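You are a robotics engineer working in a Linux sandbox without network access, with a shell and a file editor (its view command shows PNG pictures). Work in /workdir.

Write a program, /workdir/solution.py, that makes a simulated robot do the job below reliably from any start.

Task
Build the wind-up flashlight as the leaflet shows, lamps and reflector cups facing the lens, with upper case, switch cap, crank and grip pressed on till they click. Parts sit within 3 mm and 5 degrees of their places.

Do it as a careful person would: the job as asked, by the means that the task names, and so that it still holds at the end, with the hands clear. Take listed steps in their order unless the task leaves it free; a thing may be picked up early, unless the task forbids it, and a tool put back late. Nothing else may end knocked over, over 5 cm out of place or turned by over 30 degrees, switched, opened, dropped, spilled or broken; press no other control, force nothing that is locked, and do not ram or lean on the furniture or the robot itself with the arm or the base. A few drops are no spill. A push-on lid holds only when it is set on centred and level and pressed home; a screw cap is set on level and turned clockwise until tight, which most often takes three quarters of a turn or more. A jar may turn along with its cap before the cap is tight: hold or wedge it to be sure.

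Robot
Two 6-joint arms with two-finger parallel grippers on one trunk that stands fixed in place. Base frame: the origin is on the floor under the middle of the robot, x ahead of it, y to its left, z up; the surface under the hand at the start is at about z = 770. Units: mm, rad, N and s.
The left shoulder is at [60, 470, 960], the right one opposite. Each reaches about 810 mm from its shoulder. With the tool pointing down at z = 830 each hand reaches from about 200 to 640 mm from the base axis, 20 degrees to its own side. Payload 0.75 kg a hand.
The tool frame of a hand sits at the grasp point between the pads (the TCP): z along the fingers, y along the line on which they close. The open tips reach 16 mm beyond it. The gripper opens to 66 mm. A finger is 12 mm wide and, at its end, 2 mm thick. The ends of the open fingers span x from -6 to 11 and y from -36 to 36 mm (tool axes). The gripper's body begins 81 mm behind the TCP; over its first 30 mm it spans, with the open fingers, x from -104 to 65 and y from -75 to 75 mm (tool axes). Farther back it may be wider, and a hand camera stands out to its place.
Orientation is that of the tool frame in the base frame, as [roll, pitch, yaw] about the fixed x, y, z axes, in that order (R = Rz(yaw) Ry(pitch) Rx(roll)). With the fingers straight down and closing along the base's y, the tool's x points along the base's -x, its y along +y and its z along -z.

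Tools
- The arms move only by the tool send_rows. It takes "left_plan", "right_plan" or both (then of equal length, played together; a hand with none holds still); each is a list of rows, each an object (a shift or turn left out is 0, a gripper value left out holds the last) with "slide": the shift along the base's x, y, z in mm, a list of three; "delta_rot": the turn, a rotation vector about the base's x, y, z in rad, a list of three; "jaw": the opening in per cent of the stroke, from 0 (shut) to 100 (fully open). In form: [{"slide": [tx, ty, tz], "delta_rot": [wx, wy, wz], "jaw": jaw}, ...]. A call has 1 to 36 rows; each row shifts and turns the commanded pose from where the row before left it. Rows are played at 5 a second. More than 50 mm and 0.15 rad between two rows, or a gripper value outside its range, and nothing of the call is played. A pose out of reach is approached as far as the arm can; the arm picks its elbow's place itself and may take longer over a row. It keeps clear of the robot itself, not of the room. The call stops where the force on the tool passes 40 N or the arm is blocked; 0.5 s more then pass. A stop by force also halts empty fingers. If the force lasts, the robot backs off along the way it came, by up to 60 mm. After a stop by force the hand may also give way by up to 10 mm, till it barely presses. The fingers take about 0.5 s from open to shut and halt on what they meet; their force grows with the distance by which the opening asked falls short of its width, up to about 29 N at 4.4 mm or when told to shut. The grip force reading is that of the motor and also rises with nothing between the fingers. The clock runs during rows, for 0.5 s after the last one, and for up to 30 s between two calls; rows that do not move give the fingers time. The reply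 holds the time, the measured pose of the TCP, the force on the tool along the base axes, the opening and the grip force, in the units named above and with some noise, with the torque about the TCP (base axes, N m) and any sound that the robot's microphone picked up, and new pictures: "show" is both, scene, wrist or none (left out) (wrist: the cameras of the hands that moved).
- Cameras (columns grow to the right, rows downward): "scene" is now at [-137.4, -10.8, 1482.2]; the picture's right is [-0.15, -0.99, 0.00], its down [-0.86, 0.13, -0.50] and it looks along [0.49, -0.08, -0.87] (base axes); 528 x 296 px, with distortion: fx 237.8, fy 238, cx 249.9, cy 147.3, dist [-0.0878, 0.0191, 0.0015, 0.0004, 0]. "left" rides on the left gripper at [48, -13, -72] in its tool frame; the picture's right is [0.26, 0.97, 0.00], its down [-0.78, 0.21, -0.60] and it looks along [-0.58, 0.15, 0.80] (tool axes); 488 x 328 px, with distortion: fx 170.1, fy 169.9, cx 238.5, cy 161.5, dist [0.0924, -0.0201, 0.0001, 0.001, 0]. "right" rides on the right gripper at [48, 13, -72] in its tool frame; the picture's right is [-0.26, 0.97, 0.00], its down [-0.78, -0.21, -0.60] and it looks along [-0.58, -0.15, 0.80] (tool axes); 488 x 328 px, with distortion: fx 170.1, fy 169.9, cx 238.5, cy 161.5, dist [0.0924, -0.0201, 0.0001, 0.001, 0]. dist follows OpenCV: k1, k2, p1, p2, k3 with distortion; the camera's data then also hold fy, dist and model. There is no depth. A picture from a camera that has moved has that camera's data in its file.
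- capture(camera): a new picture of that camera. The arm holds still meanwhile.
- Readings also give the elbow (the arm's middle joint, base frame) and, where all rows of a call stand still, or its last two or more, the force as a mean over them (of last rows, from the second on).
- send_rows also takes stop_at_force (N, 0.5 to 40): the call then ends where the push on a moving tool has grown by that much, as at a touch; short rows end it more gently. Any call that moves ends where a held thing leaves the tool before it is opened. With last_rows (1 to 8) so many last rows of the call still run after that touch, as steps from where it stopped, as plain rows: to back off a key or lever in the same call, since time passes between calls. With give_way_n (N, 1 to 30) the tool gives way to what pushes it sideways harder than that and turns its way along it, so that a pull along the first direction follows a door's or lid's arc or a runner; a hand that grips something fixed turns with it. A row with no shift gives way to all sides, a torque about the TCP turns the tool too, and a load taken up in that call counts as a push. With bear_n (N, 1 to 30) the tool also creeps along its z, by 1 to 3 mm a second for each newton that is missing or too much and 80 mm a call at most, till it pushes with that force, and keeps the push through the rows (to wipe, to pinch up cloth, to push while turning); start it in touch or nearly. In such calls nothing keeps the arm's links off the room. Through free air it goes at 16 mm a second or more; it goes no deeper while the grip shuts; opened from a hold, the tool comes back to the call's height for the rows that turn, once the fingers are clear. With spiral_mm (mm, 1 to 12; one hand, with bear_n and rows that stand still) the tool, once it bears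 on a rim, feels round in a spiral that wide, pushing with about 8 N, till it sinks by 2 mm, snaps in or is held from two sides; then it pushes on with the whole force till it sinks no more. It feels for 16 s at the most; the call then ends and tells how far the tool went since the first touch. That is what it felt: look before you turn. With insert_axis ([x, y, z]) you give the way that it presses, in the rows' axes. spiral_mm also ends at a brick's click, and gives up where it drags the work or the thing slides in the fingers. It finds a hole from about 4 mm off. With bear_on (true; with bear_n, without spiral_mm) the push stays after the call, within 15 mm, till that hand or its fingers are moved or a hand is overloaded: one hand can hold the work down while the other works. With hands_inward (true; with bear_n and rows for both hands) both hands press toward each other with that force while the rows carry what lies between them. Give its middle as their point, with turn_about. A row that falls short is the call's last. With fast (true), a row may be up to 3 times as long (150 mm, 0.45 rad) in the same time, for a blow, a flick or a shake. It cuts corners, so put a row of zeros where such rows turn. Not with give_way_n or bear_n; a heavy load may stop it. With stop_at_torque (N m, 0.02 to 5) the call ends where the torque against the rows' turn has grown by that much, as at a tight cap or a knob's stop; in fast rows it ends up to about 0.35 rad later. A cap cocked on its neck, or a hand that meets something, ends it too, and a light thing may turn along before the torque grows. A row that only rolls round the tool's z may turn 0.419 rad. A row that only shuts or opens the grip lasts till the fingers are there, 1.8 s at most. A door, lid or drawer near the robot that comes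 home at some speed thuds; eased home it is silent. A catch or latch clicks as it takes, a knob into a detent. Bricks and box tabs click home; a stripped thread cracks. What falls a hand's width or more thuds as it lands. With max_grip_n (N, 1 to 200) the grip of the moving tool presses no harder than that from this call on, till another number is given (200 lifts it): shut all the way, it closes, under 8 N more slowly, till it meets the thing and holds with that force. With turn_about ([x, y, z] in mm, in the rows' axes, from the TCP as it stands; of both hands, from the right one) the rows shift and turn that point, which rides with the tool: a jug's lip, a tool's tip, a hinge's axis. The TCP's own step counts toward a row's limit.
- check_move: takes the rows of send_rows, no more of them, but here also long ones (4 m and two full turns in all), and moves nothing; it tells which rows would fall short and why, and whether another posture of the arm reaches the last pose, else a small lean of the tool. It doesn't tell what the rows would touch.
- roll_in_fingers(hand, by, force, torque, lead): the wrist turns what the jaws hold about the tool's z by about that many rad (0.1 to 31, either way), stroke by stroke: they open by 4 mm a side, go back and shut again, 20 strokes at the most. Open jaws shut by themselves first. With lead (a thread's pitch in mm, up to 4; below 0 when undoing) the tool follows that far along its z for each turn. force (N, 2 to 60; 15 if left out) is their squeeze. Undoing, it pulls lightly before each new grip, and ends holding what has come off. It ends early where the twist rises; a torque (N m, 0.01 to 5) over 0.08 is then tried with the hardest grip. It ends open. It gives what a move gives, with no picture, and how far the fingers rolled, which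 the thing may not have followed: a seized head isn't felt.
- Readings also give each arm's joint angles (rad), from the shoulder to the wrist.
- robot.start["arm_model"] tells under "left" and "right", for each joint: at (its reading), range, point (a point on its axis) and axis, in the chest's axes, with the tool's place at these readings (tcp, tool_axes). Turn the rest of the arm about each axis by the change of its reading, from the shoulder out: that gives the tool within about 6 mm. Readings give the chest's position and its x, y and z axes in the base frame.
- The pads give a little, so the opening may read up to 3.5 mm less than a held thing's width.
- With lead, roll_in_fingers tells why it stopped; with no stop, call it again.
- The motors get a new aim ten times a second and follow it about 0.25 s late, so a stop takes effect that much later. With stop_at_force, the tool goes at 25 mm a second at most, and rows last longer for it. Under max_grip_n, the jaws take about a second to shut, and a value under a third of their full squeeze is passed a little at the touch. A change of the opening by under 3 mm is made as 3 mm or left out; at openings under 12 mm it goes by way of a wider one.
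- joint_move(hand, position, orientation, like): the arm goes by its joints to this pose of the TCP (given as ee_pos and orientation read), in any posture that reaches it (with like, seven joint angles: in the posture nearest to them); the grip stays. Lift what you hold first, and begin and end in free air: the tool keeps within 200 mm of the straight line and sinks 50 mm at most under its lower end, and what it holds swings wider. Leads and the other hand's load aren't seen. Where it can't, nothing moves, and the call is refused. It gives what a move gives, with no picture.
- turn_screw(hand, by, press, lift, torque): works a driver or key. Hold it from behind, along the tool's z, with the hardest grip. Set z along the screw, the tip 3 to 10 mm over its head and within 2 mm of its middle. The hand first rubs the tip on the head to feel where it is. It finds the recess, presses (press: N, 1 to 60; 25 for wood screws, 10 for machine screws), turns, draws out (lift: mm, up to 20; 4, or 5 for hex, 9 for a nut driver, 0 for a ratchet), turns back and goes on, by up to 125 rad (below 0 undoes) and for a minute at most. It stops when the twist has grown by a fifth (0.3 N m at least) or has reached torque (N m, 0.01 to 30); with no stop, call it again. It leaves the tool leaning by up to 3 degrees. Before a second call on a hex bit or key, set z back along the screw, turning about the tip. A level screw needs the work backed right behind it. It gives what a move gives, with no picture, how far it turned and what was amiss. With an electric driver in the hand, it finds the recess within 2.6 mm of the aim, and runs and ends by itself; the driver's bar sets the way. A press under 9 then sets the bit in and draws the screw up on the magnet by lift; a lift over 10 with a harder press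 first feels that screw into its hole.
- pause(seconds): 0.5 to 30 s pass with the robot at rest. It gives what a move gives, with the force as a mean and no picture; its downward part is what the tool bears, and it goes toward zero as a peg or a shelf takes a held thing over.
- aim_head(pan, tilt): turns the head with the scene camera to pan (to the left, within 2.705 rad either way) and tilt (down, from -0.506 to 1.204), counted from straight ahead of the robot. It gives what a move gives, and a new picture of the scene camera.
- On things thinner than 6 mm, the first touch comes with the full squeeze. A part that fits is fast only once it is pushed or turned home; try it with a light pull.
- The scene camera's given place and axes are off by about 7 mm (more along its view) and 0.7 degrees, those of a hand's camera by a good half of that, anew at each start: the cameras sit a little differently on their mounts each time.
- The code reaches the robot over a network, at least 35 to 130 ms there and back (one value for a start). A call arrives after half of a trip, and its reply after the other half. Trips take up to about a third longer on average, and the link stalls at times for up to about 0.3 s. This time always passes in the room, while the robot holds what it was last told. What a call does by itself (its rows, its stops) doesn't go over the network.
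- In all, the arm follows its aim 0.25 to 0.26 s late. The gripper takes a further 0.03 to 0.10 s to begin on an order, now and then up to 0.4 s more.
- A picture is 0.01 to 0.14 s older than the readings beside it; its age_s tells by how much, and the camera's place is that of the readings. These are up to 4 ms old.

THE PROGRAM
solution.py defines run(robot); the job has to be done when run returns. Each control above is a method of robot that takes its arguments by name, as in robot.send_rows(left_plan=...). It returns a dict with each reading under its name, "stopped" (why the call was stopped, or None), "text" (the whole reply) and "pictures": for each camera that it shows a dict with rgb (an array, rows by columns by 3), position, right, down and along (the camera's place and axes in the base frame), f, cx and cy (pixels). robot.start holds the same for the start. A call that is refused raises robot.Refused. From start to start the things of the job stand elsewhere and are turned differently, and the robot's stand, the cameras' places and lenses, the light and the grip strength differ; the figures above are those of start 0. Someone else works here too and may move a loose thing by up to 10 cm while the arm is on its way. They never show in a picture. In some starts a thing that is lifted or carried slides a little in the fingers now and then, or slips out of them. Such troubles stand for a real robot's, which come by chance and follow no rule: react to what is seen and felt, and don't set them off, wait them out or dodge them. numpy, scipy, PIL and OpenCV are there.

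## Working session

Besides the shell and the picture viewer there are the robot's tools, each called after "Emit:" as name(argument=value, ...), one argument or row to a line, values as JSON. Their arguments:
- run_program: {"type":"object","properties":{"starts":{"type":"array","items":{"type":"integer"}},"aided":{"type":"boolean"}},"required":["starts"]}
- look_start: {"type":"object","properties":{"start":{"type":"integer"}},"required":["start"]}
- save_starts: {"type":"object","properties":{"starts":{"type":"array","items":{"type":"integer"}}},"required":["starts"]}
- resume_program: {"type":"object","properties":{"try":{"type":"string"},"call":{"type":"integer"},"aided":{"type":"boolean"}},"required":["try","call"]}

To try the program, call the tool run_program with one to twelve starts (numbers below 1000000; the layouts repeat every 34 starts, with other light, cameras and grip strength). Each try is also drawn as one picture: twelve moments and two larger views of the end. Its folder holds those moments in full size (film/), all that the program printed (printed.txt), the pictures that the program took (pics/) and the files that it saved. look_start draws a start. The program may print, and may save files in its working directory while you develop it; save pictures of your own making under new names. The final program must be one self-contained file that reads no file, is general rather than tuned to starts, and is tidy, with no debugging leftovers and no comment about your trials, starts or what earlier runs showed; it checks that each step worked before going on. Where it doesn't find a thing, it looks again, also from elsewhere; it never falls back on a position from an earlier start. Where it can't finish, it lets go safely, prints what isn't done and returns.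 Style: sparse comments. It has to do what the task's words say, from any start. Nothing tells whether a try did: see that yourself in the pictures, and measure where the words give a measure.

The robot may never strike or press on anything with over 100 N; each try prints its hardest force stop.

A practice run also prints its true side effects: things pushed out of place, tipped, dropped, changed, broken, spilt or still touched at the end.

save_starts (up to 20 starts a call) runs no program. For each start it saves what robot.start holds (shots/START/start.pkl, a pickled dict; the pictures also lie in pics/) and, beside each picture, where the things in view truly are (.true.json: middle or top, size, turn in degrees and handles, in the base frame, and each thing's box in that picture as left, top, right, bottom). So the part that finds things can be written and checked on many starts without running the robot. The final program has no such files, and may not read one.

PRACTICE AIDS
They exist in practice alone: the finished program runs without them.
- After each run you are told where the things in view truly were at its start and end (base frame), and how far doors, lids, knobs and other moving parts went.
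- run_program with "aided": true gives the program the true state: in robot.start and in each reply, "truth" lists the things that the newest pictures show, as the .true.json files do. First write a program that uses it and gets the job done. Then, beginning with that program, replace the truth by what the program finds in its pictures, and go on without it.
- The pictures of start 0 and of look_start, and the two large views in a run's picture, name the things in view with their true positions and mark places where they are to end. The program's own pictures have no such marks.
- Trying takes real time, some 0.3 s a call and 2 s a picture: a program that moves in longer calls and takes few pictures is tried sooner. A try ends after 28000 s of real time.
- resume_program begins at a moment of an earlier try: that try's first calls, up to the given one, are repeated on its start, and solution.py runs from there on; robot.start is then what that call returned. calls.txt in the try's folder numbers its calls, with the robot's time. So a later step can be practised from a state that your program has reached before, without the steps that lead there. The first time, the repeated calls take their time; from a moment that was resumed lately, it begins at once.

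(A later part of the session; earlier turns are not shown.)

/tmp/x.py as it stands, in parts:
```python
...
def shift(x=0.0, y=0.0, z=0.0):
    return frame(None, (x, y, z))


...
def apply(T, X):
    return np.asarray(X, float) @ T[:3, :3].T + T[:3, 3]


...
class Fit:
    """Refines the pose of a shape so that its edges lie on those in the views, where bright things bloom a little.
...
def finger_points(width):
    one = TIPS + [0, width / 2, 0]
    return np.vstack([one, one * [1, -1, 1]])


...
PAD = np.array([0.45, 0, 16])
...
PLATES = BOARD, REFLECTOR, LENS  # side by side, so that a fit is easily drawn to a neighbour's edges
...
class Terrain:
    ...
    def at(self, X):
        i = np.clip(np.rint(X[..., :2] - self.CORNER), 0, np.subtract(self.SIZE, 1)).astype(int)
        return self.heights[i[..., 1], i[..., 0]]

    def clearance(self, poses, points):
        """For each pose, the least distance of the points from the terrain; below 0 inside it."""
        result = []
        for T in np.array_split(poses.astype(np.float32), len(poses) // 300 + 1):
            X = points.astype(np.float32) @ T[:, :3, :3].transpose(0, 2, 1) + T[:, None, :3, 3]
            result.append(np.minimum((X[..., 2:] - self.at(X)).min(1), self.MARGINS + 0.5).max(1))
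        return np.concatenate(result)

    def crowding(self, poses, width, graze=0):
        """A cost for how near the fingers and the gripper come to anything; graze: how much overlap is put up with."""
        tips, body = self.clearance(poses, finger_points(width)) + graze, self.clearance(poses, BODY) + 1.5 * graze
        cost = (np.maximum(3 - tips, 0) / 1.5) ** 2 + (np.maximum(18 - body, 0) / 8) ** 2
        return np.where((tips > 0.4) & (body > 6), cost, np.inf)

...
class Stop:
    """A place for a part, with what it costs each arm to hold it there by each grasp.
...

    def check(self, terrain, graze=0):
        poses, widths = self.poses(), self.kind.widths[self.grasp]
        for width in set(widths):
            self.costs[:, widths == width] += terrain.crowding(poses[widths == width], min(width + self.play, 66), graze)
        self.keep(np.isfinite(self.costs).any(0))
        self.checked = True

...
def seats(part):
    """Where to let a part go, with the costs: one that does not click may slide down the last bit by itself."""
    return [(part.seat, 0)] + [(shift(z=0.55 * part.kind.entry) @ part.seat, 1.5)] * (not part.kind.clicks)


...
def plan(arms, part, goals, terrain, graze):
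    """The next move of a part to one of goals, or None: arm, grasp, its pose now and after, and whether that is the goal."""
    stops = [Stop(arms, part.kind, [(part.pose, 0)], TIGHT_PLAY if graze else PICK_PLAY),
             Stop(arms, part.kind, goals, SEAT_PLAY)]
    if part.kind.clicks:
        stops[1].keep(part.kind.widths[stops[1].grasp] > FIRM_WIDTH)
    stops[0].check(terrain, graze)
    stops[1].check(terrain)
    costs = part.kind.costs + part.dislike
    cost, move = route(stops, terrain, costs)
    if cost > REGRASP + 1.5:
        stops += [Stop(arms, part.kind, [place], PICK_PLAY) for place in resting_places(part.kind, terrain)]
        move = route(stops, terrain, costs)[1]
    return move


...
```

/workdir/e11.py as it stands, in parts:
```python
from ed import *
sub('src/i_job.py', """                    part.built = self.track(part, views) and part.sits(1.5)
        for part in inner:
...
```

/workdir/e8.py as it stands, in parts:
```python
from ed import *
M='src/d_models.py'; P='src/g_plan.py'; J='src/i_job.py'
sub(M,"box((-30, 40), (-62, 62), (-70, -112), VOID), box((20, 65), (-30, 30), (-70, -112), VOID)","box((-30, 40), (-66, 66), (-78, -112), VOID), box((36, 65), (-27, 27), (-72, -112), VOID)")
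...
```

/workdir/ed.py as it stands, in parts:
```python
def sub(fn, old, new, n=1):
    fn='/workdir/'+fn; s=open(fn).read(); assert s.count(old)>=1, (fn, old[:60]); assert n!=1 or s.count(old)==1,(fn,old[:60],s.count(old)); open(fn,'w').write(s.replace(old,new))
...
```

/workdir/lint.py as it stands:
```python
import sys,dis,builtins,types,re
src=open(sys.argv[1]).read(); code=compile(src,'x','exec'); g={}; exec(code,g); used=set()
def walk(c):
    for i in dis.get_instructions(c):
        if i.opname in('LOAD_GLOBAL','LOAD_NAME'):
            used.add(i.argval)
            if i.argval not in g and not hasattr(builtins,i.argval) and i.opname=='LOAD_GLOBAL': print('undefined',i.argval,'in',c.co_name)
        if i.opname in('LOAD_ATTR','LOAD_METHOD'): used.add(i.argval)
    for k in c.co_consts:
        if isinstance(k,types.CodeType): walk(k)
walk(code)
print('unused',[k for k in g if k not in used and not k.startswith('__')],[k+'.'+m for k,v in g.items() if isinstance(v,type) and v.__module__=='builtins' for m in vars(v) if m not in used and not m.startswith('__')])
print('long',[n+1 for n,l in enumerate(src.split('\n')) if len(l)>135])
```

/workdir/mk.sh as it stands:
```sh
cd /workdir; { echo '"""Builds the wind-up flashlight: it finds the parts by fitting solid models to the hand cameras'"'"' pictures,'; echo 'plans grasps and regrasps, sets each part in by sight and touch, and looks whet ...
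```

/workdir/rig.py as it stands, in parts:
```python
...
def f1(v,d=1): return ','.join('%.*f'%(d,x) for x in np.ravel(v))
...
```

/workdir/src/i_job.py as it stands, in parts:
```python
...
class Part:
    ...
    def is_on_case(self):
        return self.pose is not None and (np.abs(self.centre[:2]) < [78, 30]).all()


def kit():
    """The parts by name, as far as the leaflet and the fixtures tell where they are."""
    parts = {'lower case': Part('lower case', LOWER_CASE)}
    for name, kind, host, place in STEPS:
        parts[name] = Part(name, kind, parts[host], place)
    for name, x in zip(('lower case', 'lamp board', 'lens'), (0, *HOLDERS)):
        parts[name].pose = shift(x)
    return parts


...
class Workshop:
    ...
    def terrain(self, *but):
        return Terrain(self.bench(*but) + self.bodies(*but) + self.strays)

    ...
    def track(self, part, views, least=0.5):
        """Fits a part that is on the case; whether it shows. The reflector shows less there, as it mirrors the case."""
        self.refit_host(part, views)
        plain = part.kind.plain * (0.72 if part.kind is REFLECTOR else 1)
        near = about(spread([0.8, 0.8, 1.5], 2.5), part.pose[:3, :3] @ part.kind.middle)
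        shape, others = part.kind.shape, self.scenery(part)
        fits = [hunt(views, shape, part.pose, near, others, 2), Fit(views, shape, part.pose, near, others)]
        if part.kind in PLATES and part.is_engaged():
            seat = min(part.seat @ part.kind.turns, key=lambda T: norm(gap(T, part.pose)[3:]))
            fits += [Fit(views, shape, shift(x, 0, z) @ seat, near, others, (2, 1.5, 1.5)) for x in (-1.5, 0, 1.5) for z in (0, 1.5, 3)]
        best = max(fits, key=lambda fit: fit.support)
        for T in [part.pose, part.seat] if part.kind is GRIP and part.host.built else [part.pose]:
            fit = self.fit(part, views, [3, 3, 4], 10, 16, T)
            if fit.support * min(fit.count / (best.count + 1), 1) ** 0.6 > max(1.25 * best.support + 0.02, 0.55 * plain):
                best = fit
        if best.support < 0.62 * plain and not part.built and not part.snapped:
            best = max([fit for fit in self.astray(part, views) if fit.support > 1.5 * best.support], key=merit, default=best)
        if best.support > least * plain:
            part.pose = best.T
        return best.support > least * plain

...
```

```bash
cd /workdir; cp -r src src_062a; cat > e12.py <<'EOF'
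from ed import *
sub('src/g_plan.py', """    def check(self, terrain, graze=0):
        poses, widths = self.poses(), self.kind.widths[self.grasp]
        for width in set(widths):
            self.costs[:, widths == width] += terrain.crowding(poses[widths == width], min(width + self.play, 66), graze)
""", """    def check(self, terrain, graze=0, hemmed_in=False):
        \"\"\"Adds the costs of the surroundings; hemmed_in: the fingers might shut on a neighbour, too.\"\"\"
        poses, widths = self.poses(), self.kind.widths[self.grasp]
        for width in set(widths):
            alike = widths == width
            self.costs[:, alike] += terrain.crowding(poses[alike], min(width + self.play, 66), graze)
            if hemmed_in:
                self.costs[:, alike] += 6 * (terrain.clearance(poses[alike], finger_points(width - 3)) < 1)
""")
sub('src/g_plan.py', """    stops[0].check(terrain, graze)
""", """    stops[0].check(terrain, graze, part.kind in PLATES and part.is_on_case())
""")
sub('src/i_job.py', """            fits += [Fit(views, shape, shift(x, 0, z) @ seat, near, others, (2, 1.5, 1.5)) for x in (-1.5, 0, 1.5) for z in (0, 1.5, 3)]
""", """            fits += [Fit(views, shape, shift(x, 0, z) @ seat, near, others, (2, 1.5, 1.5))
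                     for x in (-1.5, 0, 1.5) for z in (0, 1.5, 3)]
""")
EOF
python e12.py; sh mk.sh /tmp/x.py; cat > t95.py <<'EOF'
from off import *
import glob,dev
runs=[d.split('/')[1].replace('start','') for d in sorted(glob.glob('runs/046_start*'))][:6]
for run in runs:
    b=at(run,'s9')
    for name in 'lamp board','reflector','lens':
        p=b.kit[name]; t=b.terrain(p); s=''
        for hem in False,True:
            old=Stop.check
            Stop.check=lambda self,terrain,graze=0,h=False: old(self,terrain,graze,h and hem)
            p.dislike*=0; p.pose=shift(z=2)@p.seat
            for graze in 0,.5,2,4:
                m=plan(b.arms,p,seats(p),t,graze)
                if m: break
            Stop.check=old
            if not m: s+=' | none'; continue
            k,g,T,T2,last=m; P=T@p.kind.grasps[g]; w=p.kind.widths[g]
            s+=' | graze %s arm%d w%d last%d tip %s z %s shutclear %.1f'%(graze,k,w,last,f1(apply(P,PAD)),f1(P[:3,2]),t.clearance(P[None],finger_points(w-3))[0])
        p.pose=p.seat
        print(run,name[:4],s)
EOF
python t95.py
```

```text
unused ['run'] []
long []
046_164 lamp  | graze 0 arm1 w48 last1 tip 49.0,0.3,27.8 z -0.4,-0.0,-0.9 shutclear -10.3 | graze 0 arm1 w48 last1 tip 49.0,0.3,27.8 z -0.4,-0.0,-0.9 shutclear -10.3
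046_164 refl  | graze 0 arm1 w48 last1 tip 59.5,0.3,27.8 z -0.4,-0.0,-0.9 shutclear -1.5 | graze 0 arm1 w48 last1 tip 59.5,0.3,27.8 z -0.4,-0.0,-0.9 shutclear -1.5
046_164 lens  | graze 0 arm1 w48 last1 tip 70.0,0.4,27.7 z -0.4,-0.0,-0.9 shutclear -4.9 | graze 0 arm1 w48 last1 tip 74.1,0.4,29.5 z -0.6,-0.0,-0.8 shutclear 3.5
046_165 lamp  | graze 0 arm0 w48 last1 tip 51.6,-0.5,31.6 z 0.8,0.0,-0.6 shutclear -0.8 | graze 0 arm0 w48 last1 tip 46.7,-0.5,29.5 z 0.7,0.0,-0.7 shutclear 3.3
046_165 refl  | graze 0 arm0 w48 last1 tip 62.1,-0.5,31.6 z 0.8,0.0,-0.6 shutclear -3.9 | graze 0 arm0 w48 last1 tip 62.1,-0.5,31.6 z 0.8,0.0,-0.6 shutclear -3.9
046_165 lens  | graze 0 arm1 w48 last1 tip 71.7,-0.5,29.4 z -0.9,0.0,-0.5 shutclear 3.5 | graze 0 arm1 w48 last1 tip 71.7,-0.5,29.4 z -0.9,0.0,-0.5 shutclear 3.5
046_166 lamp  | graze 0 arm0 w48 last1 tip 51.4,0.1,30.7 z 0.3,0.0,-1.0 shutclear -4.2 | graze 0 arm0 w48 last1 tip 47.7,0.1,29.6 z 0.6,0.0,-0.8 shutclear 2.5
046_166 refl  | graze 0 arm0 w48 last1 tip 61.9,0.1,30.7 z 0.3,0.0,-1.0 shutclear 1.5 | graze 0 arm0 w48 last1 tip 61.9,0.1,30.7 z 0.3,0.0,-1.0 shutclear 1.5
046_166 lens  | graze 0 arm0 w48 last1 tip 72.8,0.2,27.8 z 0.4,0.0,-0.9 shutclear -7.2 | graze 0 arm1 w48 last1 tip 74.6,0.2,29.5 z -0.6,-0.0,-0.8 shutclear 3.5
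046_168 lamp  | graze 0 arm1 w48 last1 tip 49.7,-0.1,27.8 z -0.4,-0.0,-0.9 shutclear -8.3 | graze 0 arm1 w48 last1 tip 49.7,-0.1,27.8 z -0.4,-0.0,-0.9 shutclear -8.3
046_168 refl  | graze 0 arm1 w48 last1 tip 60.2,-0.0,27.8 z -0.4,-0.0,-0.9 shutclear -3.6 | graze 0 arm1 w48 last1 tip 60.2,-0.0,27.8 z -0.4,-0.0,-0.9 shutclear -3.6
046_168 lens  | graze 0 arm1 w48 last1 tip 70.7,0.0,30.8 z -0.4,-0.0,-0.9 shutclear -2.0 | graze 0 arm1 w48 last1 tip 74.8,0.0,29.6 z -0.6,-0.0,-0.8 shutclear 3.5
046_170 lamp  | graze 0 arm1 w48 last1 tip 49.6,0.1,27.8 z -0.4,-0.0,-0.9 shutclear -6.8 | graze 0 arm0 w48 last1 tip 47.8,0.1,29.5 z 0.6,0.0,-0.8 shutclear 3.5
046_170 refl  | graze 0 arm1 w48 last1 tip 60.1,0.2,27.7 z -0.4,-0.0,-0.9 shutclear 0.1 | graze 0 arm1 w48 last1 tip 60.4,0.2,27.6 z -0.3,0.0,-1.0 shutclear 1.3
046_170 lens  | graze 0 arm0 w48 last1 tip 72.8,0.2,27.7 z 0.4,0.0,-0.9 shutclear -7.1 | graze 0 arm1 w48 last1 tip 74.6,0.2,29.5 z -0.6,-0.0,-0.8 shutclear 3.5
046_171 lamp  | graze 0 arm1 w48 last1 tip 48.7,0.6,27.8 z -0.4,0.0,-0.9 shutclear -7.1 | graze 0 arm0 w48 last1 tip 46.9,0.6,29.6 z 0.6,0.0,-0.8 shutclear 3.4
046_171 refl  | graze 0 arm1 w48 last1 tip 59.2,0.6,27.8 z -0.4,0.0,-0.9 shutclear -0.1 | graze 0 arm1 w48 last1 tip 59.2,0.6,30.8 z -0.4,0.0,-0.9 shutclear 1.4
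046_171 lens  | graze 0 arm1 w48 last1 tip 69.6,0.6,27.8 z -0.4,0.0,-0.9 shutclear -5.1 | graze 0 arm1 w48 last1 tip 73.7,0.6,29.5 z -0.6,0.0,-0.8 shutclear 3.5
```

```bash
cd /workdir; cat stub.py; sed -n 167,200p rig.py; wc -l runs/061_start368/calls.txt; cat runs/061_start368/printed.txt; grep -n -i "jaw" runs/061_start368/calls.txt | head -3; sed -n '1050,1056p' runs/061_start368/calls.txt | cut -c1-220; ls runs/061_start368/pics/*.png | sed 's/.*\///' | sort -n | awk -F_ '$1>1098' | tr '\n' ' '
```

```text
import sys; sys.path.insert(0,'/workdir'); import rig
def run(robot): rig.start(robot)
def cold(robot,L,n,on_case=None,upto=None):
    """Goes on from a moment of a try that has no saved state; the first n parts count as built."""
    G.robot=Count(robot); G.L=L
    G.robot.start=G.robot.send_rows(left_plan=[{}],right_plan=[{}],show='both')
    b=Builder(G.robot)
    try:
        for p in b.parts[:n]: p.pose=p.seat; p.built=True; p.snapped=p.kind.clicks
        if on_case: b.parts[n].pose=b.parts[n].seat
        for a in b.arms: a.calibration.room=inv(case_of(L))
        for a in b.arms: b.park(a)
        b.take_stock(sum((b.calibrate(a) for a in b.arms),[]))
        if on_case: b.parts[n].pose=b.parts[n].seat
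        for p in b.parts[n:upto]: b.build(p)
        if upto is None: b.rest_crank()
    except Exception: log(traceback.format_exc()); print(traceback.format_exc()[-600:])
    b.withdraw()
    print(' '.join(G.summary),'calls',G.robot.n,'real %.0f cpu %.0f'%(time.time()-G.t0,time.process_time()))
1618 runs/061_start368/calls.txt
upper case: the hand does not get there
reflector: the hand does not get there
The flashlight is built.
1050 2444.9 s send_rows
1051 2446.2 s send_rows
1052 2447.0 s send_rows
1053 2455.0 s send_rows
1054 2458.7 s send_rows
1055 2459.5 s send_rows
1056 2466.0 s send_rows
1100_right.png 1102_right.png 1105_left.png 1107_left.png 1110_left.png 1112_left.png 1114_left.png 1117_left.png 1120_right.png 1122_right.png 1125_right.png 1128_right.png 1130_right.png 1133_right.png 1136_left.png 1138_left.png 1141_left.png 1144_right.png 1146_right.png 1149_right.png 1151_right.png 1153_right.png 1156_right.png 1158_right.png 1161_right.png 1164_right.png 1167_left.png 1169_left.png 1172_left.png 1174_left.png 1176_left.png 1178_left.png 1180_left.png 1182_left.png 1184_left.png 1187_right.png 1189_right.png 1191_right.png 1194_right.png 1196_right.png 1198_right.png 1200_right.png 1202_right.png 1206_right.png 1208_right.png 1210_right.png 1213_right.png 1215_right.png 1217_right.png 1220_right.png 1222_right.png 1224_right.png 1227_right.png 1230_left.png 1232_left.png 1235_left.png 1237_left.png 1239_left.png 1243_left.png 1245_left.png 1247_left.png 1250_left.png 1253_right.png 1255_right.png 1258_right.png 1260_right.png 1262_right.png 1265_right.png 1267_right.png 1269_right.png 1272_right.png 1274_right.png 1276_right.png 1280_right.png 1283_left.png 1286_left.png 1288_left.png 1291_left.png 1293_left.png 1295_left.png 1297_left.png 1299_left.png 1302_left.png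 1305_right.png 1307_right.png 1309_right.png 1311_right.png 1313_right.png 1315_right.png 1317_right.png 1319_right.png 1321_right.png 1323_right.png 1325_right.png 1328_right.png 1331_right.png 1333_right.png 1336_right.png 1338_right.png 1340_right.png 1353_right.png 1355_right.png 1374_right.png 1376_right.png 1379_right.png 1382_left.png 1384_left.png 1387_left.png 1390_right.png 1392_right.png 1410_right.png 1412_right.png 1455_right.png 1457_right.png 1460_right.png 1462_right.png 1464_right.png 1467_right.png 1469_right.png 1471_right.png 1483_right.png 1485_right.png 1505_right.png 1507_right.png 1510_right.png 1513_right.png 1515_right.png 1518_right.png 1520_right.png 1522_right.png 1524_right.png 1526_right.png 1528_right.png 1543_right.png 1545_right.png 1560_right.png 1562_right.png 1565_right.png 1567_right.png 1569_right.png 1585_right.png 1587_right.png 1610_right.png 1612_right.png 1616_right.png 1618_right.png 1620_right.png 1623_right.png 1625_right.png 1627_right.png 1630_right.png 1633_right.png 1635_right.png 1650_right.png 1652_right.png 1679_right.png 1681_right.png 1684_right.png 1686_right.png 1688_right.png 1691_right.png 
```

```bash
cd /workdir; cat sheet.py; python sheet.py 061_start368 1325 1415 1 6
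```

```text
import sys,glob,cv2,numpy as np,os
run,a,b=sys.argv[1],int(sys.argv[2]),int(sys.argv[3]); step=int(sys.argv[4]) if len(sys.argv)>4 else 1
cols=int(sys.argv[5]) if len(sys.argv)>5 else 6
num=lambda f:int(os.path.basename(f).split('_')[0])
fs=sorted([f for f in glob.glob('/workdir/runs/%s/pics/*.png'%run) if 'scene' not in f and a<=num(f)<=b],key=num)[::step]
ims=[]
for f in fs:
    im=cv2.imread(f)[::-1,::-1]; h,w=im.shape[:2]
    W=1320//cols
    im=cv2.resize(im[h//2-80:h//2+120,w//2-125:w//2+135],(W,W*200//260),interpolation=cv2.INTER_CUBIC)
    im=np.uint8(255*(im/255.)**.7); cv2.putText(im,os.path.basename(f)[:-4].replace('_left','L').replace('_right','R'),(3,14),0,.5,(0,255,255),1); ims.append(im)
ims+=[ims[0]*0]*(-len(ims)%cols)
cv2.imwrite('/workdir/v/a.png',np.vstack([np.hstack(ims[k:k+cols]) for k in range(0,len(ims),cols)])); print(len(fs))
19
```

View /workdir/v/a.png

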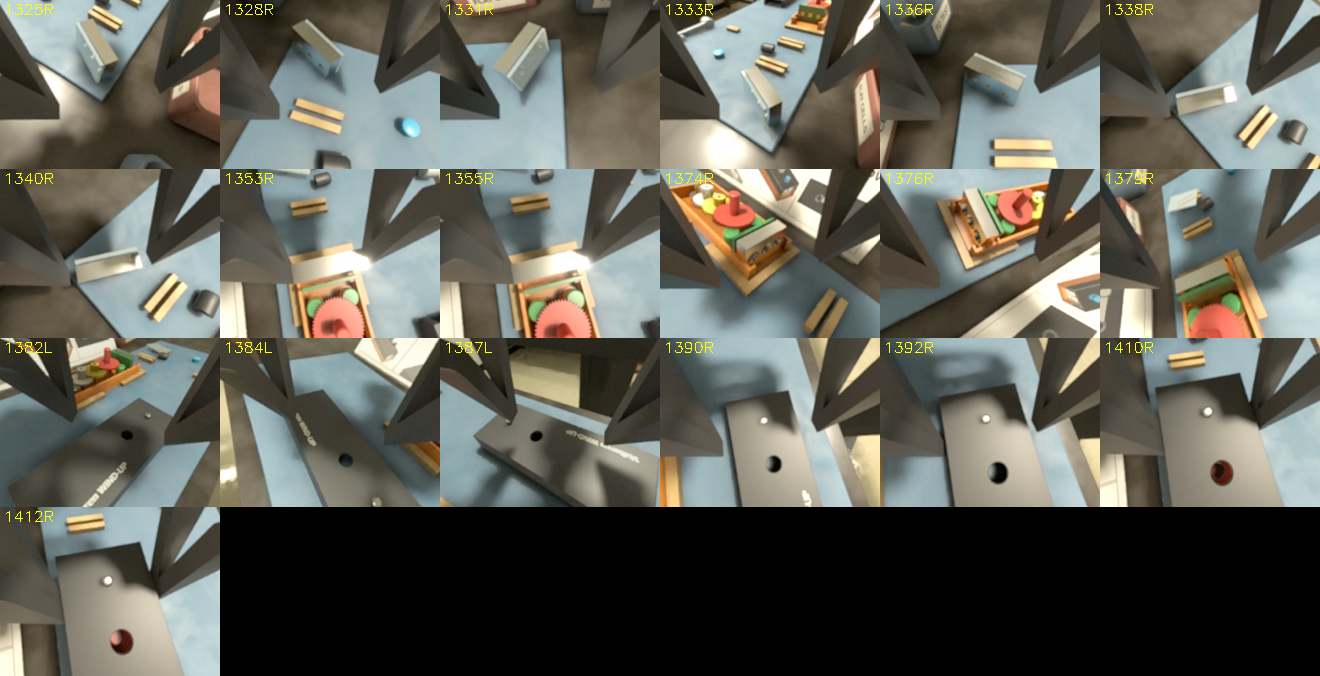

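```bash
cd /workdir; cat runs/061_start368/pics/1379_right.json | head -c 900; echo; awk '{print $4}' runs/061_start368/calls.txt | sort | uniq -c; grep -n capture runs/061_start368/calls.txt | tail -62 | head -22 | cut -d: -f2 | tr '\n' ';'; ls runs/061_start368/pics/*.png | sed 's/.*\///' | sort -n | awk -F_ '$1>=1379' | wc -l
```

```text
{"position": [467.2, -20.4, 925.4], "right": [0.8582, -0.2036, 0.4712], "down": [-0.4341, -0.7779, 0.4545], "along": [0.274, -0.5945, -0.756], "f": 170.1, "cx": 238.5, "cy": 161.5, "fy": 169.9, "dist": [0.0924, -0.0201, 0.0001, 0.001, 0], "model": "radial", "age_s": 0.091}
      1 aim_head
   1617 send_rows
57
```

```bash
cd /workdir; awk 'NR>=1285 && NR<=1365 {printf "%d:%.1f ", $1, $2-p} {p=$2}' runs/061_start368/calls.txt; echo; grep -n "check_move" src/*.py; cmp solution.py cand_061.py && echo "solution = cand_061"
```

```text
1285:1.7 1286:0.8 1287:0.9 1288:1.0 1289:12.3 1290:0.9 1291:1.0 1292:0.9 1293:1.0 1294:1.0 1295:0.9 1296:0.8 1297:1.5 1298:1.0 1299:1.0 1300:1.1 1301:1.0 1302:7.5 1303:0.9 1304:5.8 1305:0.9 1306:8.1 1307:3.2 1308:0.9 1309:5.6 1310:4.2 1311:0.9 1312:5.0 1313:0.9 1314:8.0 1315:1.3 1316:0.8 1317:15.9 1318:4.7 1319:0.9 1320:1.4 1321:0.8 1322:1.3 1323:1.0 1324:0.9 1325:1.0 1326:1.0 1327:0.9 1328:1.0 1329:1.1 1330:1.0 1331:1.1 1332:0.8 1333:1.4 1334:1.1 1335:1.0 1336:1.1 1337:3.3 1338:0.8 1339:1.6 1340:0.9 1341:1.7 1342:1.1 1343:1.0 1344:1.0 1345:1.1 1346:1.0 1347:0.8 1348:0.9 1349:1.0 1350:0.9 1351:1.0 1352:1.0 1353:0.9 1354:1.4 1355:1.1 1356:0.8 1357:0.8 1358:1.1 1359:1.0 1360:1.1 1361:1.0 1362:1.7 1363:1.7 1364:1.7 1365:1.7 
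solution = cand_061
```

```bash
cd /workdir; printf "import sys; sys.path.insert(0,'/workdir'); import rig\ndef run(robot): rig.cold(robot,28,9)\n" > solution.py; cat solution.py; python -c "import rig; print(hasattr(rig,'PLATES'))"
```

```text
import sys; sys.path.insert(0,'/workdir'); import rig
def run(robot): rig.cold(robot,28,9)
True
```

Emit:
resume_program(
  try="061_start368",
  call=1313,
)

```text
start 368: the program ran to its end; ended at 5143 s after 478 calls; force stops 0; side effects: none; picture: runs/062_start368/film.png
truly, at the start (base frame, mm): dynamo middle [352.0, 249.0, 791.0], turned -153.0 degrees; storage cell middle [454.0, 247.0, 789.0], turned 56.0 degrees; storage cell middle [518.0, 149.0, 789.0], turned -4.0 degrees; small gear middle [553.0, 294.0, 779.0], turned 30.0 degrees; middle gear middle [391.0, 103.0, 786.0], turned -144.0 degrees; drive gear middle [386.0, 171.0, 792.0], turned -157.0 degrees; lamp board middle [520.0, -165.0, 794.0], turned -90.0 degrees; triple reflector middle [555.0, -326.0, 791.0], turned -37.0 degrees; front lens middle [520.0, -225.0, 794.0], turned -90.0 degrees; upper case middle [410.0, -30.0, 792.0], turned -90.0 degrees; switch cap middle [444.0, -240.0, 783.0], turned -55.0 degrees; winding crank middle [362.0, -208.0, 786.0], turned 81.0 degrees; crank grip middle [497.0, -197.0, 786.0], turned -80.0 degrees; new white battery middle [362.0, 380.0, 798.0], turned 147.0 degrees; dead battery middle [398.0, 380.0, 798.0], turned 147.0 degrees; assembly board middle [460.0, -30.0, 779.0], turned -90.0 degrees
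truly, at the end (base frame, mm): small gear middle [520.0, 2.0, 805.0], turned 66.0 degrees; middle gear middle [520.0, -21.0, 808.0], turned -151.0 degrees; drive gear middle [520.0, -47.0, 818.0], turned -26.0 degrees; triple reflector middle [519.0, -90.0, 798.0], turned -91.0 degrees; front lens middle [529.0, -226.0, 789.0], turned 170.0 degrees; upper case middle [410.0, 50.0, 792.0], turned -90.0 degrees; switch cap middle [444.0, -240.0, 783.0], turned -55.0 degrees; winding crank middle [362.0, -208.0, 786.0], turned 81.0 degrees; new white battery middle [362.0, 425.0, 798.0], turned 147.0 degrees; new white battery middle [362.0, 470.0, 798.0], turned 147.0 degrees; new white battery middle [362.0, 380.0, 798.0], turned 147.0 degrees; dead battery middle [398.0, 425.0, 798.0], turned 147.0 degrees; dead battery middle [398.0, 470.0, 798.0], turned 147.0 degrees; dead battery middle [398.0, 380.0, 798.0], turned 147.0 degrees; battery stand middle [380.0, 425.0, 781.0], turned -90.0 degrees; untested alkaline battery middle [642.0, -406.0, 779.0], turned 17.0 degrees
truly, parts that move: test key slides from 0 (shut) to 2 (open) mm: -0 at the start, -0 to -0 on the way, -0 at the end
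e "/workdir/rig.py", line 127, in build
    _build(self,part); log('==== DONE',state(self,part)); G.part=outer or part; G.summary.append('%s:%d'%(part.name.replace(' ','')[:4],G.robot.n-n))
    ~~~~~~^^^^^^^^^^^
  File "/workdir/src/i_job.py", line 737, in build
    part.built = self.seek(part) and not part.kind.clicks and part.sits()
                 ~~~~~~~~~^^^^^^
  File "/workdir/rig.py", line 48, in g
    try: r=f(self,*a,**k)
           ~^^^^^^^^^^^^^
  File "/workdir/src/i_job.py", line 367, in seek
    raise Missing(f'the {part.name} was not found')
dev.Missing: the lens was not found

 calls 478 real 3915 cpu 304
```

```bash
cd /workdir; sh mk.sh; cat src/h_search.py; grep -n -v "send_rows" runs/062_start368/log.txt | cut -c1-170 | grep -i -E "inspect|track|seek|review|DONE|find|locate" | head -50
```

```text
unused ['run'] []
long []


# ---------------------------------------------------------------- finding things

def bench_in(picture):
    """The bench's pose in the base frame from a picture of the head camera, or None."""
    gains = white_balance(picture)
    if gains is None:
        return None
    view, top = View(picture, gains), TABLE_Z + MAT_THICK
    blue = cv2.morphologyEx((view.like(MAT) > 0.4).astype(np.uint8), cv2.MORPH_OPEN, np.ones((3, 3)))
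    count, labels, stats, _ = cv2.connectedComponentsWithStats(blue)
    if count < 2:
        return None
    large = 1 + np.flatnonzero(stats[1:, 4] > 0.15 * stats[1:, 4].max())
    hull = cv2.convexHull(np.argwhere(np.isin(labels, large))[:, ::-1])
    orange = (view.like(ORANGE) > 0.4) * cv2.fillConvexPoly(np.zeros_like(blue), hull, 1)
    count, _, stats, centres = cv2.connectedComponentsWithStats(orange)
    middle, size, yaw = cv2.minAreaRect(view.on_plane(hull[:, 0], top)[:, :2].astype(np.float32))
    if count < 2 or not 400 < max(size) < 700:
        return None
    case = view.on_plane(centres[1 + stats[1:, 4].argmax()], top + 10)[:2]
    yaw = (yaw + 90 * (size[1] > size[0])) * DEG
    if (case - middle) @ [-np.sin(yaw), np.cos(yaw)] < 0:
        yaw += np.pi
    rough = frame(rot(EZ * yaw), (*case, top))
    T = hunt([view], BENCH, rough, spread([12, 12, 6], [0.7, 0.7, 3]), [(TABLE_TOP, rough)], 8).T
    return frame(rot(EZ * heading(T)), (*T[:2, 3], top))


def mat_edge(xy):
    """The distance from a place to the mat's nearest edge, the way out across that edge, and the point on it."""
    inside = np.array([xy[0] - MAT_X[0], MAT_X[1] - xy[0], xy[1] - MAT_Y[0], MAT_Y[1] - xy[1]])
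    out = (-EX, EX, -EY, EY)[inside.argmin()]
    return abs(inside.min()), out, xy + out * inside.min()


def set_down(kind, R, xy):
    """The pose in which a part, turned by R and with its middle over xy, touches the ground."""
    T = frame(R, np.r_[xy[:2], 0] - R @ kind.middle)
    X = apply(T, kind.shape.points)
    return shift(z=(ground(X) - X[:, 2]).max()) @ T


def headings(kind, up, step):
    yaws = [0] if kind.spins and abs(up[2]) > 0.99 else np.arange(0, 2 * np.pi - 0.01, step)
    return [rot(EZ * yaw) @ align(up, EZ) for yaw in yaws]


def lies_flat(kind, T):
    return np.ptp(ground(apply(T, kind.shape.points))) == 0


def rest_info(kind, T):
    """What is known of a resting part beforehand: one that straddles the mat's edge may lean."""
    flat = lies_flat(kind, T)
    return about(spread([6, 6, 0.8 if flat else 3], [1, 1, 12] if flat else [9, 9, 12]), T[:3, :3] @ kind.middle)


def nearest_views(views, point, count):
    """The views that show a point best, from directions that differ."""
    def seen(v):
        uv = v.see(point + np.array([[0, 0, 0], [12, 0, 0], [-12, 0, 0], [0, 12, 0], [0, -12, 0]]))
        return v.shows(uv).all() and not (cast(v.bodies, v.rays(uv))[0] < norm(point - v.pose[:3, 3]) - 15).any()
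    left, chosen = [v for v in views if seen(v)], []
    while left and len(chosen) < count:
        def cost(v):
            way = v.pose[:3, 3] - point
            return norm(way) * (1 + sum(np.exp(-angle(way, c.pose[:3, 3] - point) / 0.25) for c in chosen))
        chosen.append(min(left, key=cost))
        left.remove(chosen[-1])
    return chosen


def convinces(kind, fit, least):
    """Whether a fit shows a loose part; a wrong fit of the upper case still meets many of its long edges."""
    plain = 0.26 if kind is UPPER_CASE else kind.plain
    return fit.support > least * plain and fit.count > 2.5 * kind.radius and not intrudes(kind, fit.T, KEEP_OUT, 6)


def merit(fit):
    return (fit.support - 0.08) * fit.count ** 0.6


def intrudes(kind, T, others, depth=1.4):
    """Whether a part at T would take up the room of another body."""
    own = kind.shape.points[::len(kind.shape.points) // 40]
    for shape, S in others:
        if shape is BENCH or shape is not TABLE_TOP and norm(S[:3, 3] - T[:3, 3]) < 90 + 2 * kind.radius:
            theirs = apply(inv(T) @ S, shape.points)
            theirs = theirs[(np.abs(theirs - kind.middle) < kind.size / 2).all(1)]
            solid = UPPER_BULK if shape is UPPER_CASE.shape else shape
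            if solid.distance(apply(inv(S) @ T, own)).min() < -depth or (kind.shape.distance(theirs) < -depth - 1.5).any():
                return True
    return False


def locate(kind, views, centre, others, radius=0.0, keep=8):
    """The best fit of a part that rests somewhere round centre, tried in all its ways of resting."""
    distance, out, edge = mat_edge(centre)
    tilts = [0] + ([12, 24, 36] if kind.spins else [14]) * int(distance < kind.radius + radius)
    guesses = []
    for up in kind.ups:
        for R in headings(kind, up, 2 * np.pi / max(24, int(kind.radius * 1.2))):
            for tilt in tilts if kind.spins and up[2] > 0.99 else tilts[:2]:
                tilted = rot(np.cross(EZ, out) * tilt * DEG) @ R
                places = [centre] if len(tilts) == 1 else [edge + out * kind.radius * k for k in ((0.4,) if tilt else (-1, 1))]
                for T in (set_down(kind, tilted, place) for place in places):
                    guesses.append((0, shift(*(centre - apply(T, kind.middle))[:2]) @ T))
    wide = radius + 5 + 0.35 * kind.radius
    for view, reach, count in zip(views, (wide, 4, 3), (6 * keep, 2 * keep, keep)):
        slid = []
        for total, T in guesses:
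            outline, middle = Outline(view, kind.shape, T), apply(T, kind.middle)
            if len(outline.uv) < 9:
                slid.append((total, T))
                continue
            pixels = reach * view.f / norm(middle - view.pose[:3, 3])
            for score, d in slide(outline, pixels, max(1.2, pixels / 14), 2 if reach == wide else 1):
                S = set_down(kind, T[:3, :3], view.on_plane(view.see(middle) + d, middle[2])) if reach == wide else T
                slid.append((total + score * outline.border.sum() ** 0.3, S))
        slid.sort(key=lambda g: -g[0])
        guesses = list(islice((g for g in slid if reach != wide or not intrudes(kind, g[1], others)), count)) or slid[:count]
    fits = [Fit(views, kind.shape, T, rest_info(kind, T), others, (4, 3, 2, 1.5)) for _, T in guesses[:keep]]
    return polish(kind, views, max(fits, key=merit), others)


def about_middle(kind, T, x):
    return nudge(T @ shift(*kind.middle), x) @ shift(*-kind.middle)


def polish(kind, views, best, others, tries=10):
    """Shakes a fit out of a nearby false minimum."""
    random = np.random.default_rng(0)
    for _ in range(tries):
        tilt = 0 if lies_flat(kind, best.T) else 0.1
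        T = about_middle(kind, best.T, random.normal(size=6) * [1.5, 1.5, 0, tilt, tilt, 3 / kind.radius])
        T = set_down(kind, T[:3, :3], apply(T, kind.middle))
        best = max(best, Fit(views, kind.shape, T, rest_info(kind, T), others, (3, 2, 1.5, 1.5)), key=merit)
    return best


def conviction(fit):
    """A fit's support, weighed by how well the holes and lamps show where it puts them."""
    if not fit.outlines:
        return 1e-6
    marked = np.concatenate([np.isin([o.inner, o.outer], (HOLE, YELLOW)).any(0) for o in fit.outlines])
    return fit.support * (fit.hits[marked].mean() / 0.12 if marked.sum() > 20 else 1) + 1e-6


def right_way_round(kind, views, T, others, odds):
    """The likelier of the fits of a resting part as it seems to lie and turned round, and the log odds for it."""
    fits = [polish(kind, views, Fit(views, kind.shape, S, rest_info(kind, S), others, (3, 2, 1.5)), others, 4)
            for S in (T, T @ kind.half_turn(kind.wrong))]
    odds += np.log(conviction(fits[0]) / conviction(fits[1]))
    return fits[int(odds < 0)], abs(odds)


class Overview:
    """A level just over the ground as many views show it, and how odd each place of it looks that no known body hides."""
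    STEP = 2.0
    x, y = np.meshgrid(np.arange(-366, 366, STEP), np.arange(-196, 96, STEP))
    CELLS = np.dstack([x, y, ground(np.dstack([x, y]))])

    def __init__(self, views, bodies, height=0.0):
        on_mat = self.CELLS[..., 2] == 0
        tones, weights = map(np.array, zip(*[self.laid_flat(view, bodies, height) for view in views]))
        seen = np.minimum(weights.sum(0) / 0.1, 1)
        weights /= weights.sum(0) + 1e-6
        order = np.argsort(tones, 0)
        below = np.cumsum(np.take_along_axis(np.broadcast_to(weights[..., None], tones.shape), order, 0), 0) < 0.5
        self.tones = np.take_along_axis(np.take_along_axis(tones, order, 0), below[:-1].sum(0)[None], 0)[0]
        colour = self.tones[..., 1:].copy()
        mat, table = np.array(LOOKS[MAT][:2]), np.array(LOOKS[TABLE][:2])
        share = np.clip((colour - table) @ (mat - table) / norm(mat - table) ** 2, 0, 1.1)
        mixed = colour - table - share[..., None] * (mat - table)
        band = 9 + 2 * int(height / 4)
        border = cv2.morphologyEx(on_mat.astype(np.uint8), cv2.MORPH_GRADIENT, np.ones((band, band))) > 0
        for area, plain in (on_mat, mat), (~on_mat, table):
            colour[area] -= plain + self.blur(np.clip(colour - plain, -0.06, 0.06), 25, (area & ~border) * seen)[area]
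        colour[border] = mixed[border]
        tint = (self.blur(colour, 2, seen) ** 2).sum(-1) / np.where(on_mat | border, 0.12, 0.07) ** 2
        light = tones[..., 0]
        detail = sum(w * np.minimum(np.abs(v - self.blur(v, 4, w > 0)) / 0.25, 1) for v, w in zip(light, weights))
        detail = self.blur(detail, 3, ~border * (self.y > TABLE_EDGE + 7) * seen)
        self.odd = np.clip(tint / (1 + tint) + 2 * np.maximum(detail - 0.15, 0), 0, 1) * seen * (self.y > TABLE_EDGE + 1)

    def blur(self, image, mm, weight):
        weight = np.float32(weight).reshape(weight.shape + (1,) * (image.ndim - 2))
        total, count = (cv2.GaussianBlur(np.float32(a), (0, 0), mm / self.STEP) for a in (image * weight, weight))
        return total / (count.reshape(weight.shape) + 1e-5)

    def laid_flat(self, view, bodies, height):
        free, to_cam = view.inside.astype(np.uint8), inv(view.pose)
        for shape, T in view.bodies + [(shape, to_cam @ T) for shape, T in bodies + [(BENCH, I4)]]:
            for piece in shape.pieces:
                P = apply(T, corners_of(piece))
                if piece['stuff'] != MAT and P[:, 2].min() > 1:
                    cv2.fillConvexPoly(free, cv2.convexHull(np.clip(view.pixel(P), -5000, 5000).astype(np.int32)), 0)
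        X = self.CELLS + height * EZ
        P = apply(to_cam, X)
        uv, far = view.pixel(P).astype(np.float32), np.linalg.norm(P, axis=-1)
        weight = (200 / np.maximum(far, 150)) ** 4 * (view.pose[2, 3] - X[..., 2]) / far * (P[..., 2] > 20)
        weight *= np.where(ground(view.on_plane(uv, 0)) == self.CELLS[..., 2], 1, 0.02 + (height > 0))
        weight *= cv2.remap(cv2.erode(free, np.ones((7, 7))), uv, None, cv2.INTER_NEAREST)
        return cv2.remap(view.tones, uv, None, cv2.INTER_LINEAR), weight.astype(np.float32)

    def blobs(self):
        """Masks of the odd places, with how odd they are at least."""
        blobs, taken = [], np.zeros(self.odd.shape, bool)
        for level in 0.8, 0.55:
            solid = (self.odd > level).astype(np.uint8)
            solid -= cv2.morphologyEx(solid, cv2.MORPH_OPEN, np.ones((1, 65))) * (self.CELLS[..., 2] < 0)
            thick = cv2.morphologyEx(solid, cv2.MORPH_OPEN, cv2.getStructuringElement(cv2.MORPH_ELLIPSE, (5, 5)))
            solid = cv2.morphologyEx(thick, cv2.MORPH_CLOSE, np.ones((7, 7)))
            count, labels = cv2.connectedComponents(solid)
            blobs += [(labels == k, level) for k in range(1, count) if taken[labels == k].mean() < 0.6]
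            taken |= solid > 0
        return blobs

    def spots(self, kind):
        """Odd places, each with a cost for how little its size and colour suit a kind."""
        colour, (small, middle, large) = likeness(self.tones, kind.colour), np.sort(kind.size)
        for mask, level in self.blobs():
            whole, own = self.CELLS[mask], self.CELLS[mask & (colour > 0.3)]
            for cells in [whole] + [own] * (8 < len(own) < 0.6 * len(whole)):
                centre, size, _ = cv2.minAreaRect(np.float32(cells[:, :2]))
                area = len(cells) * self.STEP ** 2
                cost = (np.log((max(size) + self.STEP) / (large + 5)) / 0.35) ** 2
                cost += (np.log(area / np.clip(area, 0.8 * small * large, 1.5 * middle * large + 200)) / 0.5) ** 2
                cost += 10 * (0.8 - level) + 3 * (centre[1] < MAT_Y[0]) + 5 * (centre[1] > 82) + 1.5 * (cells is own)
                yield cost - 2 * np.log(0.03 + colour[mask].sum() / len(cells)), np.r_[centre, whole[:, 2].max() + small / 2]


def candidates(kind, views, bodies):
    """The places where the views may show a part of this kind, the likeliest first."""
    ranked, spots = [], []
    for height in [0] + [30] * (kind.colour in (MIRROR, GLASS)):
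        found = sorted(Overview(views, bodies, height).spots(kind), key=lambda s: s[0])
        ranked += [(cost + 2 * rank, spot) for rank, (cost, spot) in enumerate(found) if cost < 16]
    for _, spot in sorted(ranked, key=lambda s: s[0]):
        if all(norm(spot - other) > 10 for other in spots):
            spots.append(spot)
    return spots


def find(kind, views, bodies):
    """The best fit of a kind among its likeliest places, or None."""
    best, worth = None, 0.9 * kind.plain
    for rank, spot in enumerate(candidates(kind, views, bodies)[:4]):
        nearest = nearest_views(views, spot, 3)
        if nearest and worth < 1.4 * kind.plain:
            fit = locate(kind, nearest, spot, [(BENCH, I4), (TABLE_TOP, I4)] + bodies, 12)
            if convinces(kind, fit, worth / 0.9 ** rank / kind.plain) and not intrudes(kind, fit.T, bodies):
                best, worth = fit, fit.support * 0.9 ** rank
    return best
22:  22  > find_fingers .
23:  22     ~ find_fingers score 0.35 -3.7,3.7,-1.2,-0.1,-0.1,0.2
24:  22     ~ find_fingers score 0.32 -3.5,2.7,-0.9,-0.2,-0.2,0.1
25:  22     ~ find_fingers score 0.32 -5.4,0.8,3.3,-0.1,-0.2,0.1
26:  22     ~ find_fingers score 0.33 -6.1,-0.5,3.8,-0.3,-0.1,0.5
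27:  22     ~ find_fingers score 0.34 -4.9,-0.9,1.9,-0.2,-0.2,0.4
28:  22     ~ find_fingers score 0.37 -4.1,-1.6,2.2,0.0,-0.3,-0.1
29:  22     ~ find_fingers score 0.47 -6.8,-3.9,5.8,-0.1,-0.4,0.5
30:  22     ~ find_fingers score 0.51 -5.8,-4.2,4.8,-0.1,-0.3,0.5
31:  22     ~ find_fingers score 0.51 -4.5,-4.6,2.2,-0.1,-0.3,0.5
32:  22     ~ find_fingers score 0.51 -3.1,-5.0,-0.5,-0.1,-0.3,0.5
33:  22     ~ find_fingers score 0.51 -1.8,-5.4,-3.1,-0.1,-0.3,0.5
34:  22     ~ find_fingers score 0.49 -0.5,-5.8,-5.5,-0.1,-0.3,0.5
35:  22     ~ find_fingers score 0.49 0.7,-6.1,-7.0,-0.1,-0.2,0.4
36:  22     ~ find_fingers score 0.45 1.6,-6.5,-7.7,-0.2,-0.1,0.3
37:  22     ~ find_fingers score 0.36 0.4,-8.8,-4.6,0.0,-0.3,-0.4
76:  42  > find_fingers .
77:  42     ~ find_fingers score 0.40 -1.3,-3.8,6.9,0.1,0.2,-0.9
78:  42     ~ find_fingers score 0.38 -8.0,-0.2,-4.4,0.0,-0.1,-0.0
79:  42     ~ find_fingers score 0.48 -2.5,-0.3,12.7,0.1,-0.0,0.1
80:  42     ~ find_fingers score 0.49 -1.2,0.1,10.4,0.1,-0.0,0.1
81:  42     ~ find_fingers score 0.49 0.1,0.5,8.0,0.1,-0.0,0.2
82:  42     ~ find_fingers score 0.48 1.3,0.8,6.1,0.1,0.0,0.2
83:  42     ~ find_fingers score 0.49 2.7,1.2,3.3,0.1,0.0,0.2
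84:  42     ~ find_fingers score 0.49 4.0,1.6,0.6,0.1,0.0,0.2
85:  42     ~ find_fingers score 0.49 5.3,2.0,-1.8,0.1,0.0,0.2
86:  42     ~ find_fingers score 0.48 6.5,2.3,-3.7,0.1,0.0,0.2
87:  42     ~ find_fingers score 0.45 7.7,2.7,-5.2,0.1,0.1,0.2
88:  42     ~ find_fingers score 0.32 6.8,4.6,-1.7,-0.1,-0.0,0.6
89:  42     ~ find_fingers score 0.30 7.3,5.5,-1.7,-0.3,-0.1,0.7
90:  42     ~ find_fingers score 0.27 7.5,6.5,-1.2,-0.3,-0.2,0.8
91:  42     ~ find_fingers score 0.27 6.0,7.8,1.2,0.1,0.1,-0.1
114:  42    ~ locate upper case sup 0.40/0.18 n968 at -80.4,-110.1,12.8 t0 
115:  42    ~ find upper case sup 0.40/0.18 n968 at -80.4,-110.1,12.8 t0 
116:  42    ~ locate switch cap sup 0.56/0.15 n123 at 210.1,-76.1,4.3 t0 
117:  42    ~ find switch cap sup 0.56/0.15 n123 at 210.1,-76.1,4.3 t0 
118:  42    ~ locate crank sup 0.13/0.24 n216 at 181.7,-174.3,4.2 t73 
119:  42    ~ locate crank sup 0.09/0.24 n479 at 192.3,-15.1,8.4 t9 
120:  42    ~ locate crank sup 0.22/0.24 n443 at -145.4,78.9,-1.8 t91 
121:  42    ~ locate crank sup 0.25/0.24 n396 at -140.6,79.4,-2.0 t90 
122:  42    ~ find crank none 
123:  42    ~ locate grip sup 0.34/0.18 n139 at 166.6,-22.9,7.4 t90 
124:  42    ~ find grip sup 0.34/0.18 n139 at 166.6,-22.9,7.4 t90 
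141:  42 > seek upper case@-80.4,-110.1,12.8 t0
142:  42  > inspect upper case@-80.4,-110.1,12.8 t0 -80.4,-110.1,12.8
154:  50     ~ locate upper case sup 0.38/0.18 n1200 at -80.1,-110.2,13.3 t0 
155:  50     ~ inspect upper case sup 0.37/0.18 n1199 d -0.2,-0.1,0.5,0.6,0.2,-0.2 at -80.6,-110.2,13.3 t0.2 
157:  50  < inspect True upper case@-80.2,-110.2,13.3 t0
158:  50 < seek True upper case@-80.2,-110.2,13.3 t0
159:  50 > review upper case@-80.2,-110.2,13.3 t0
```

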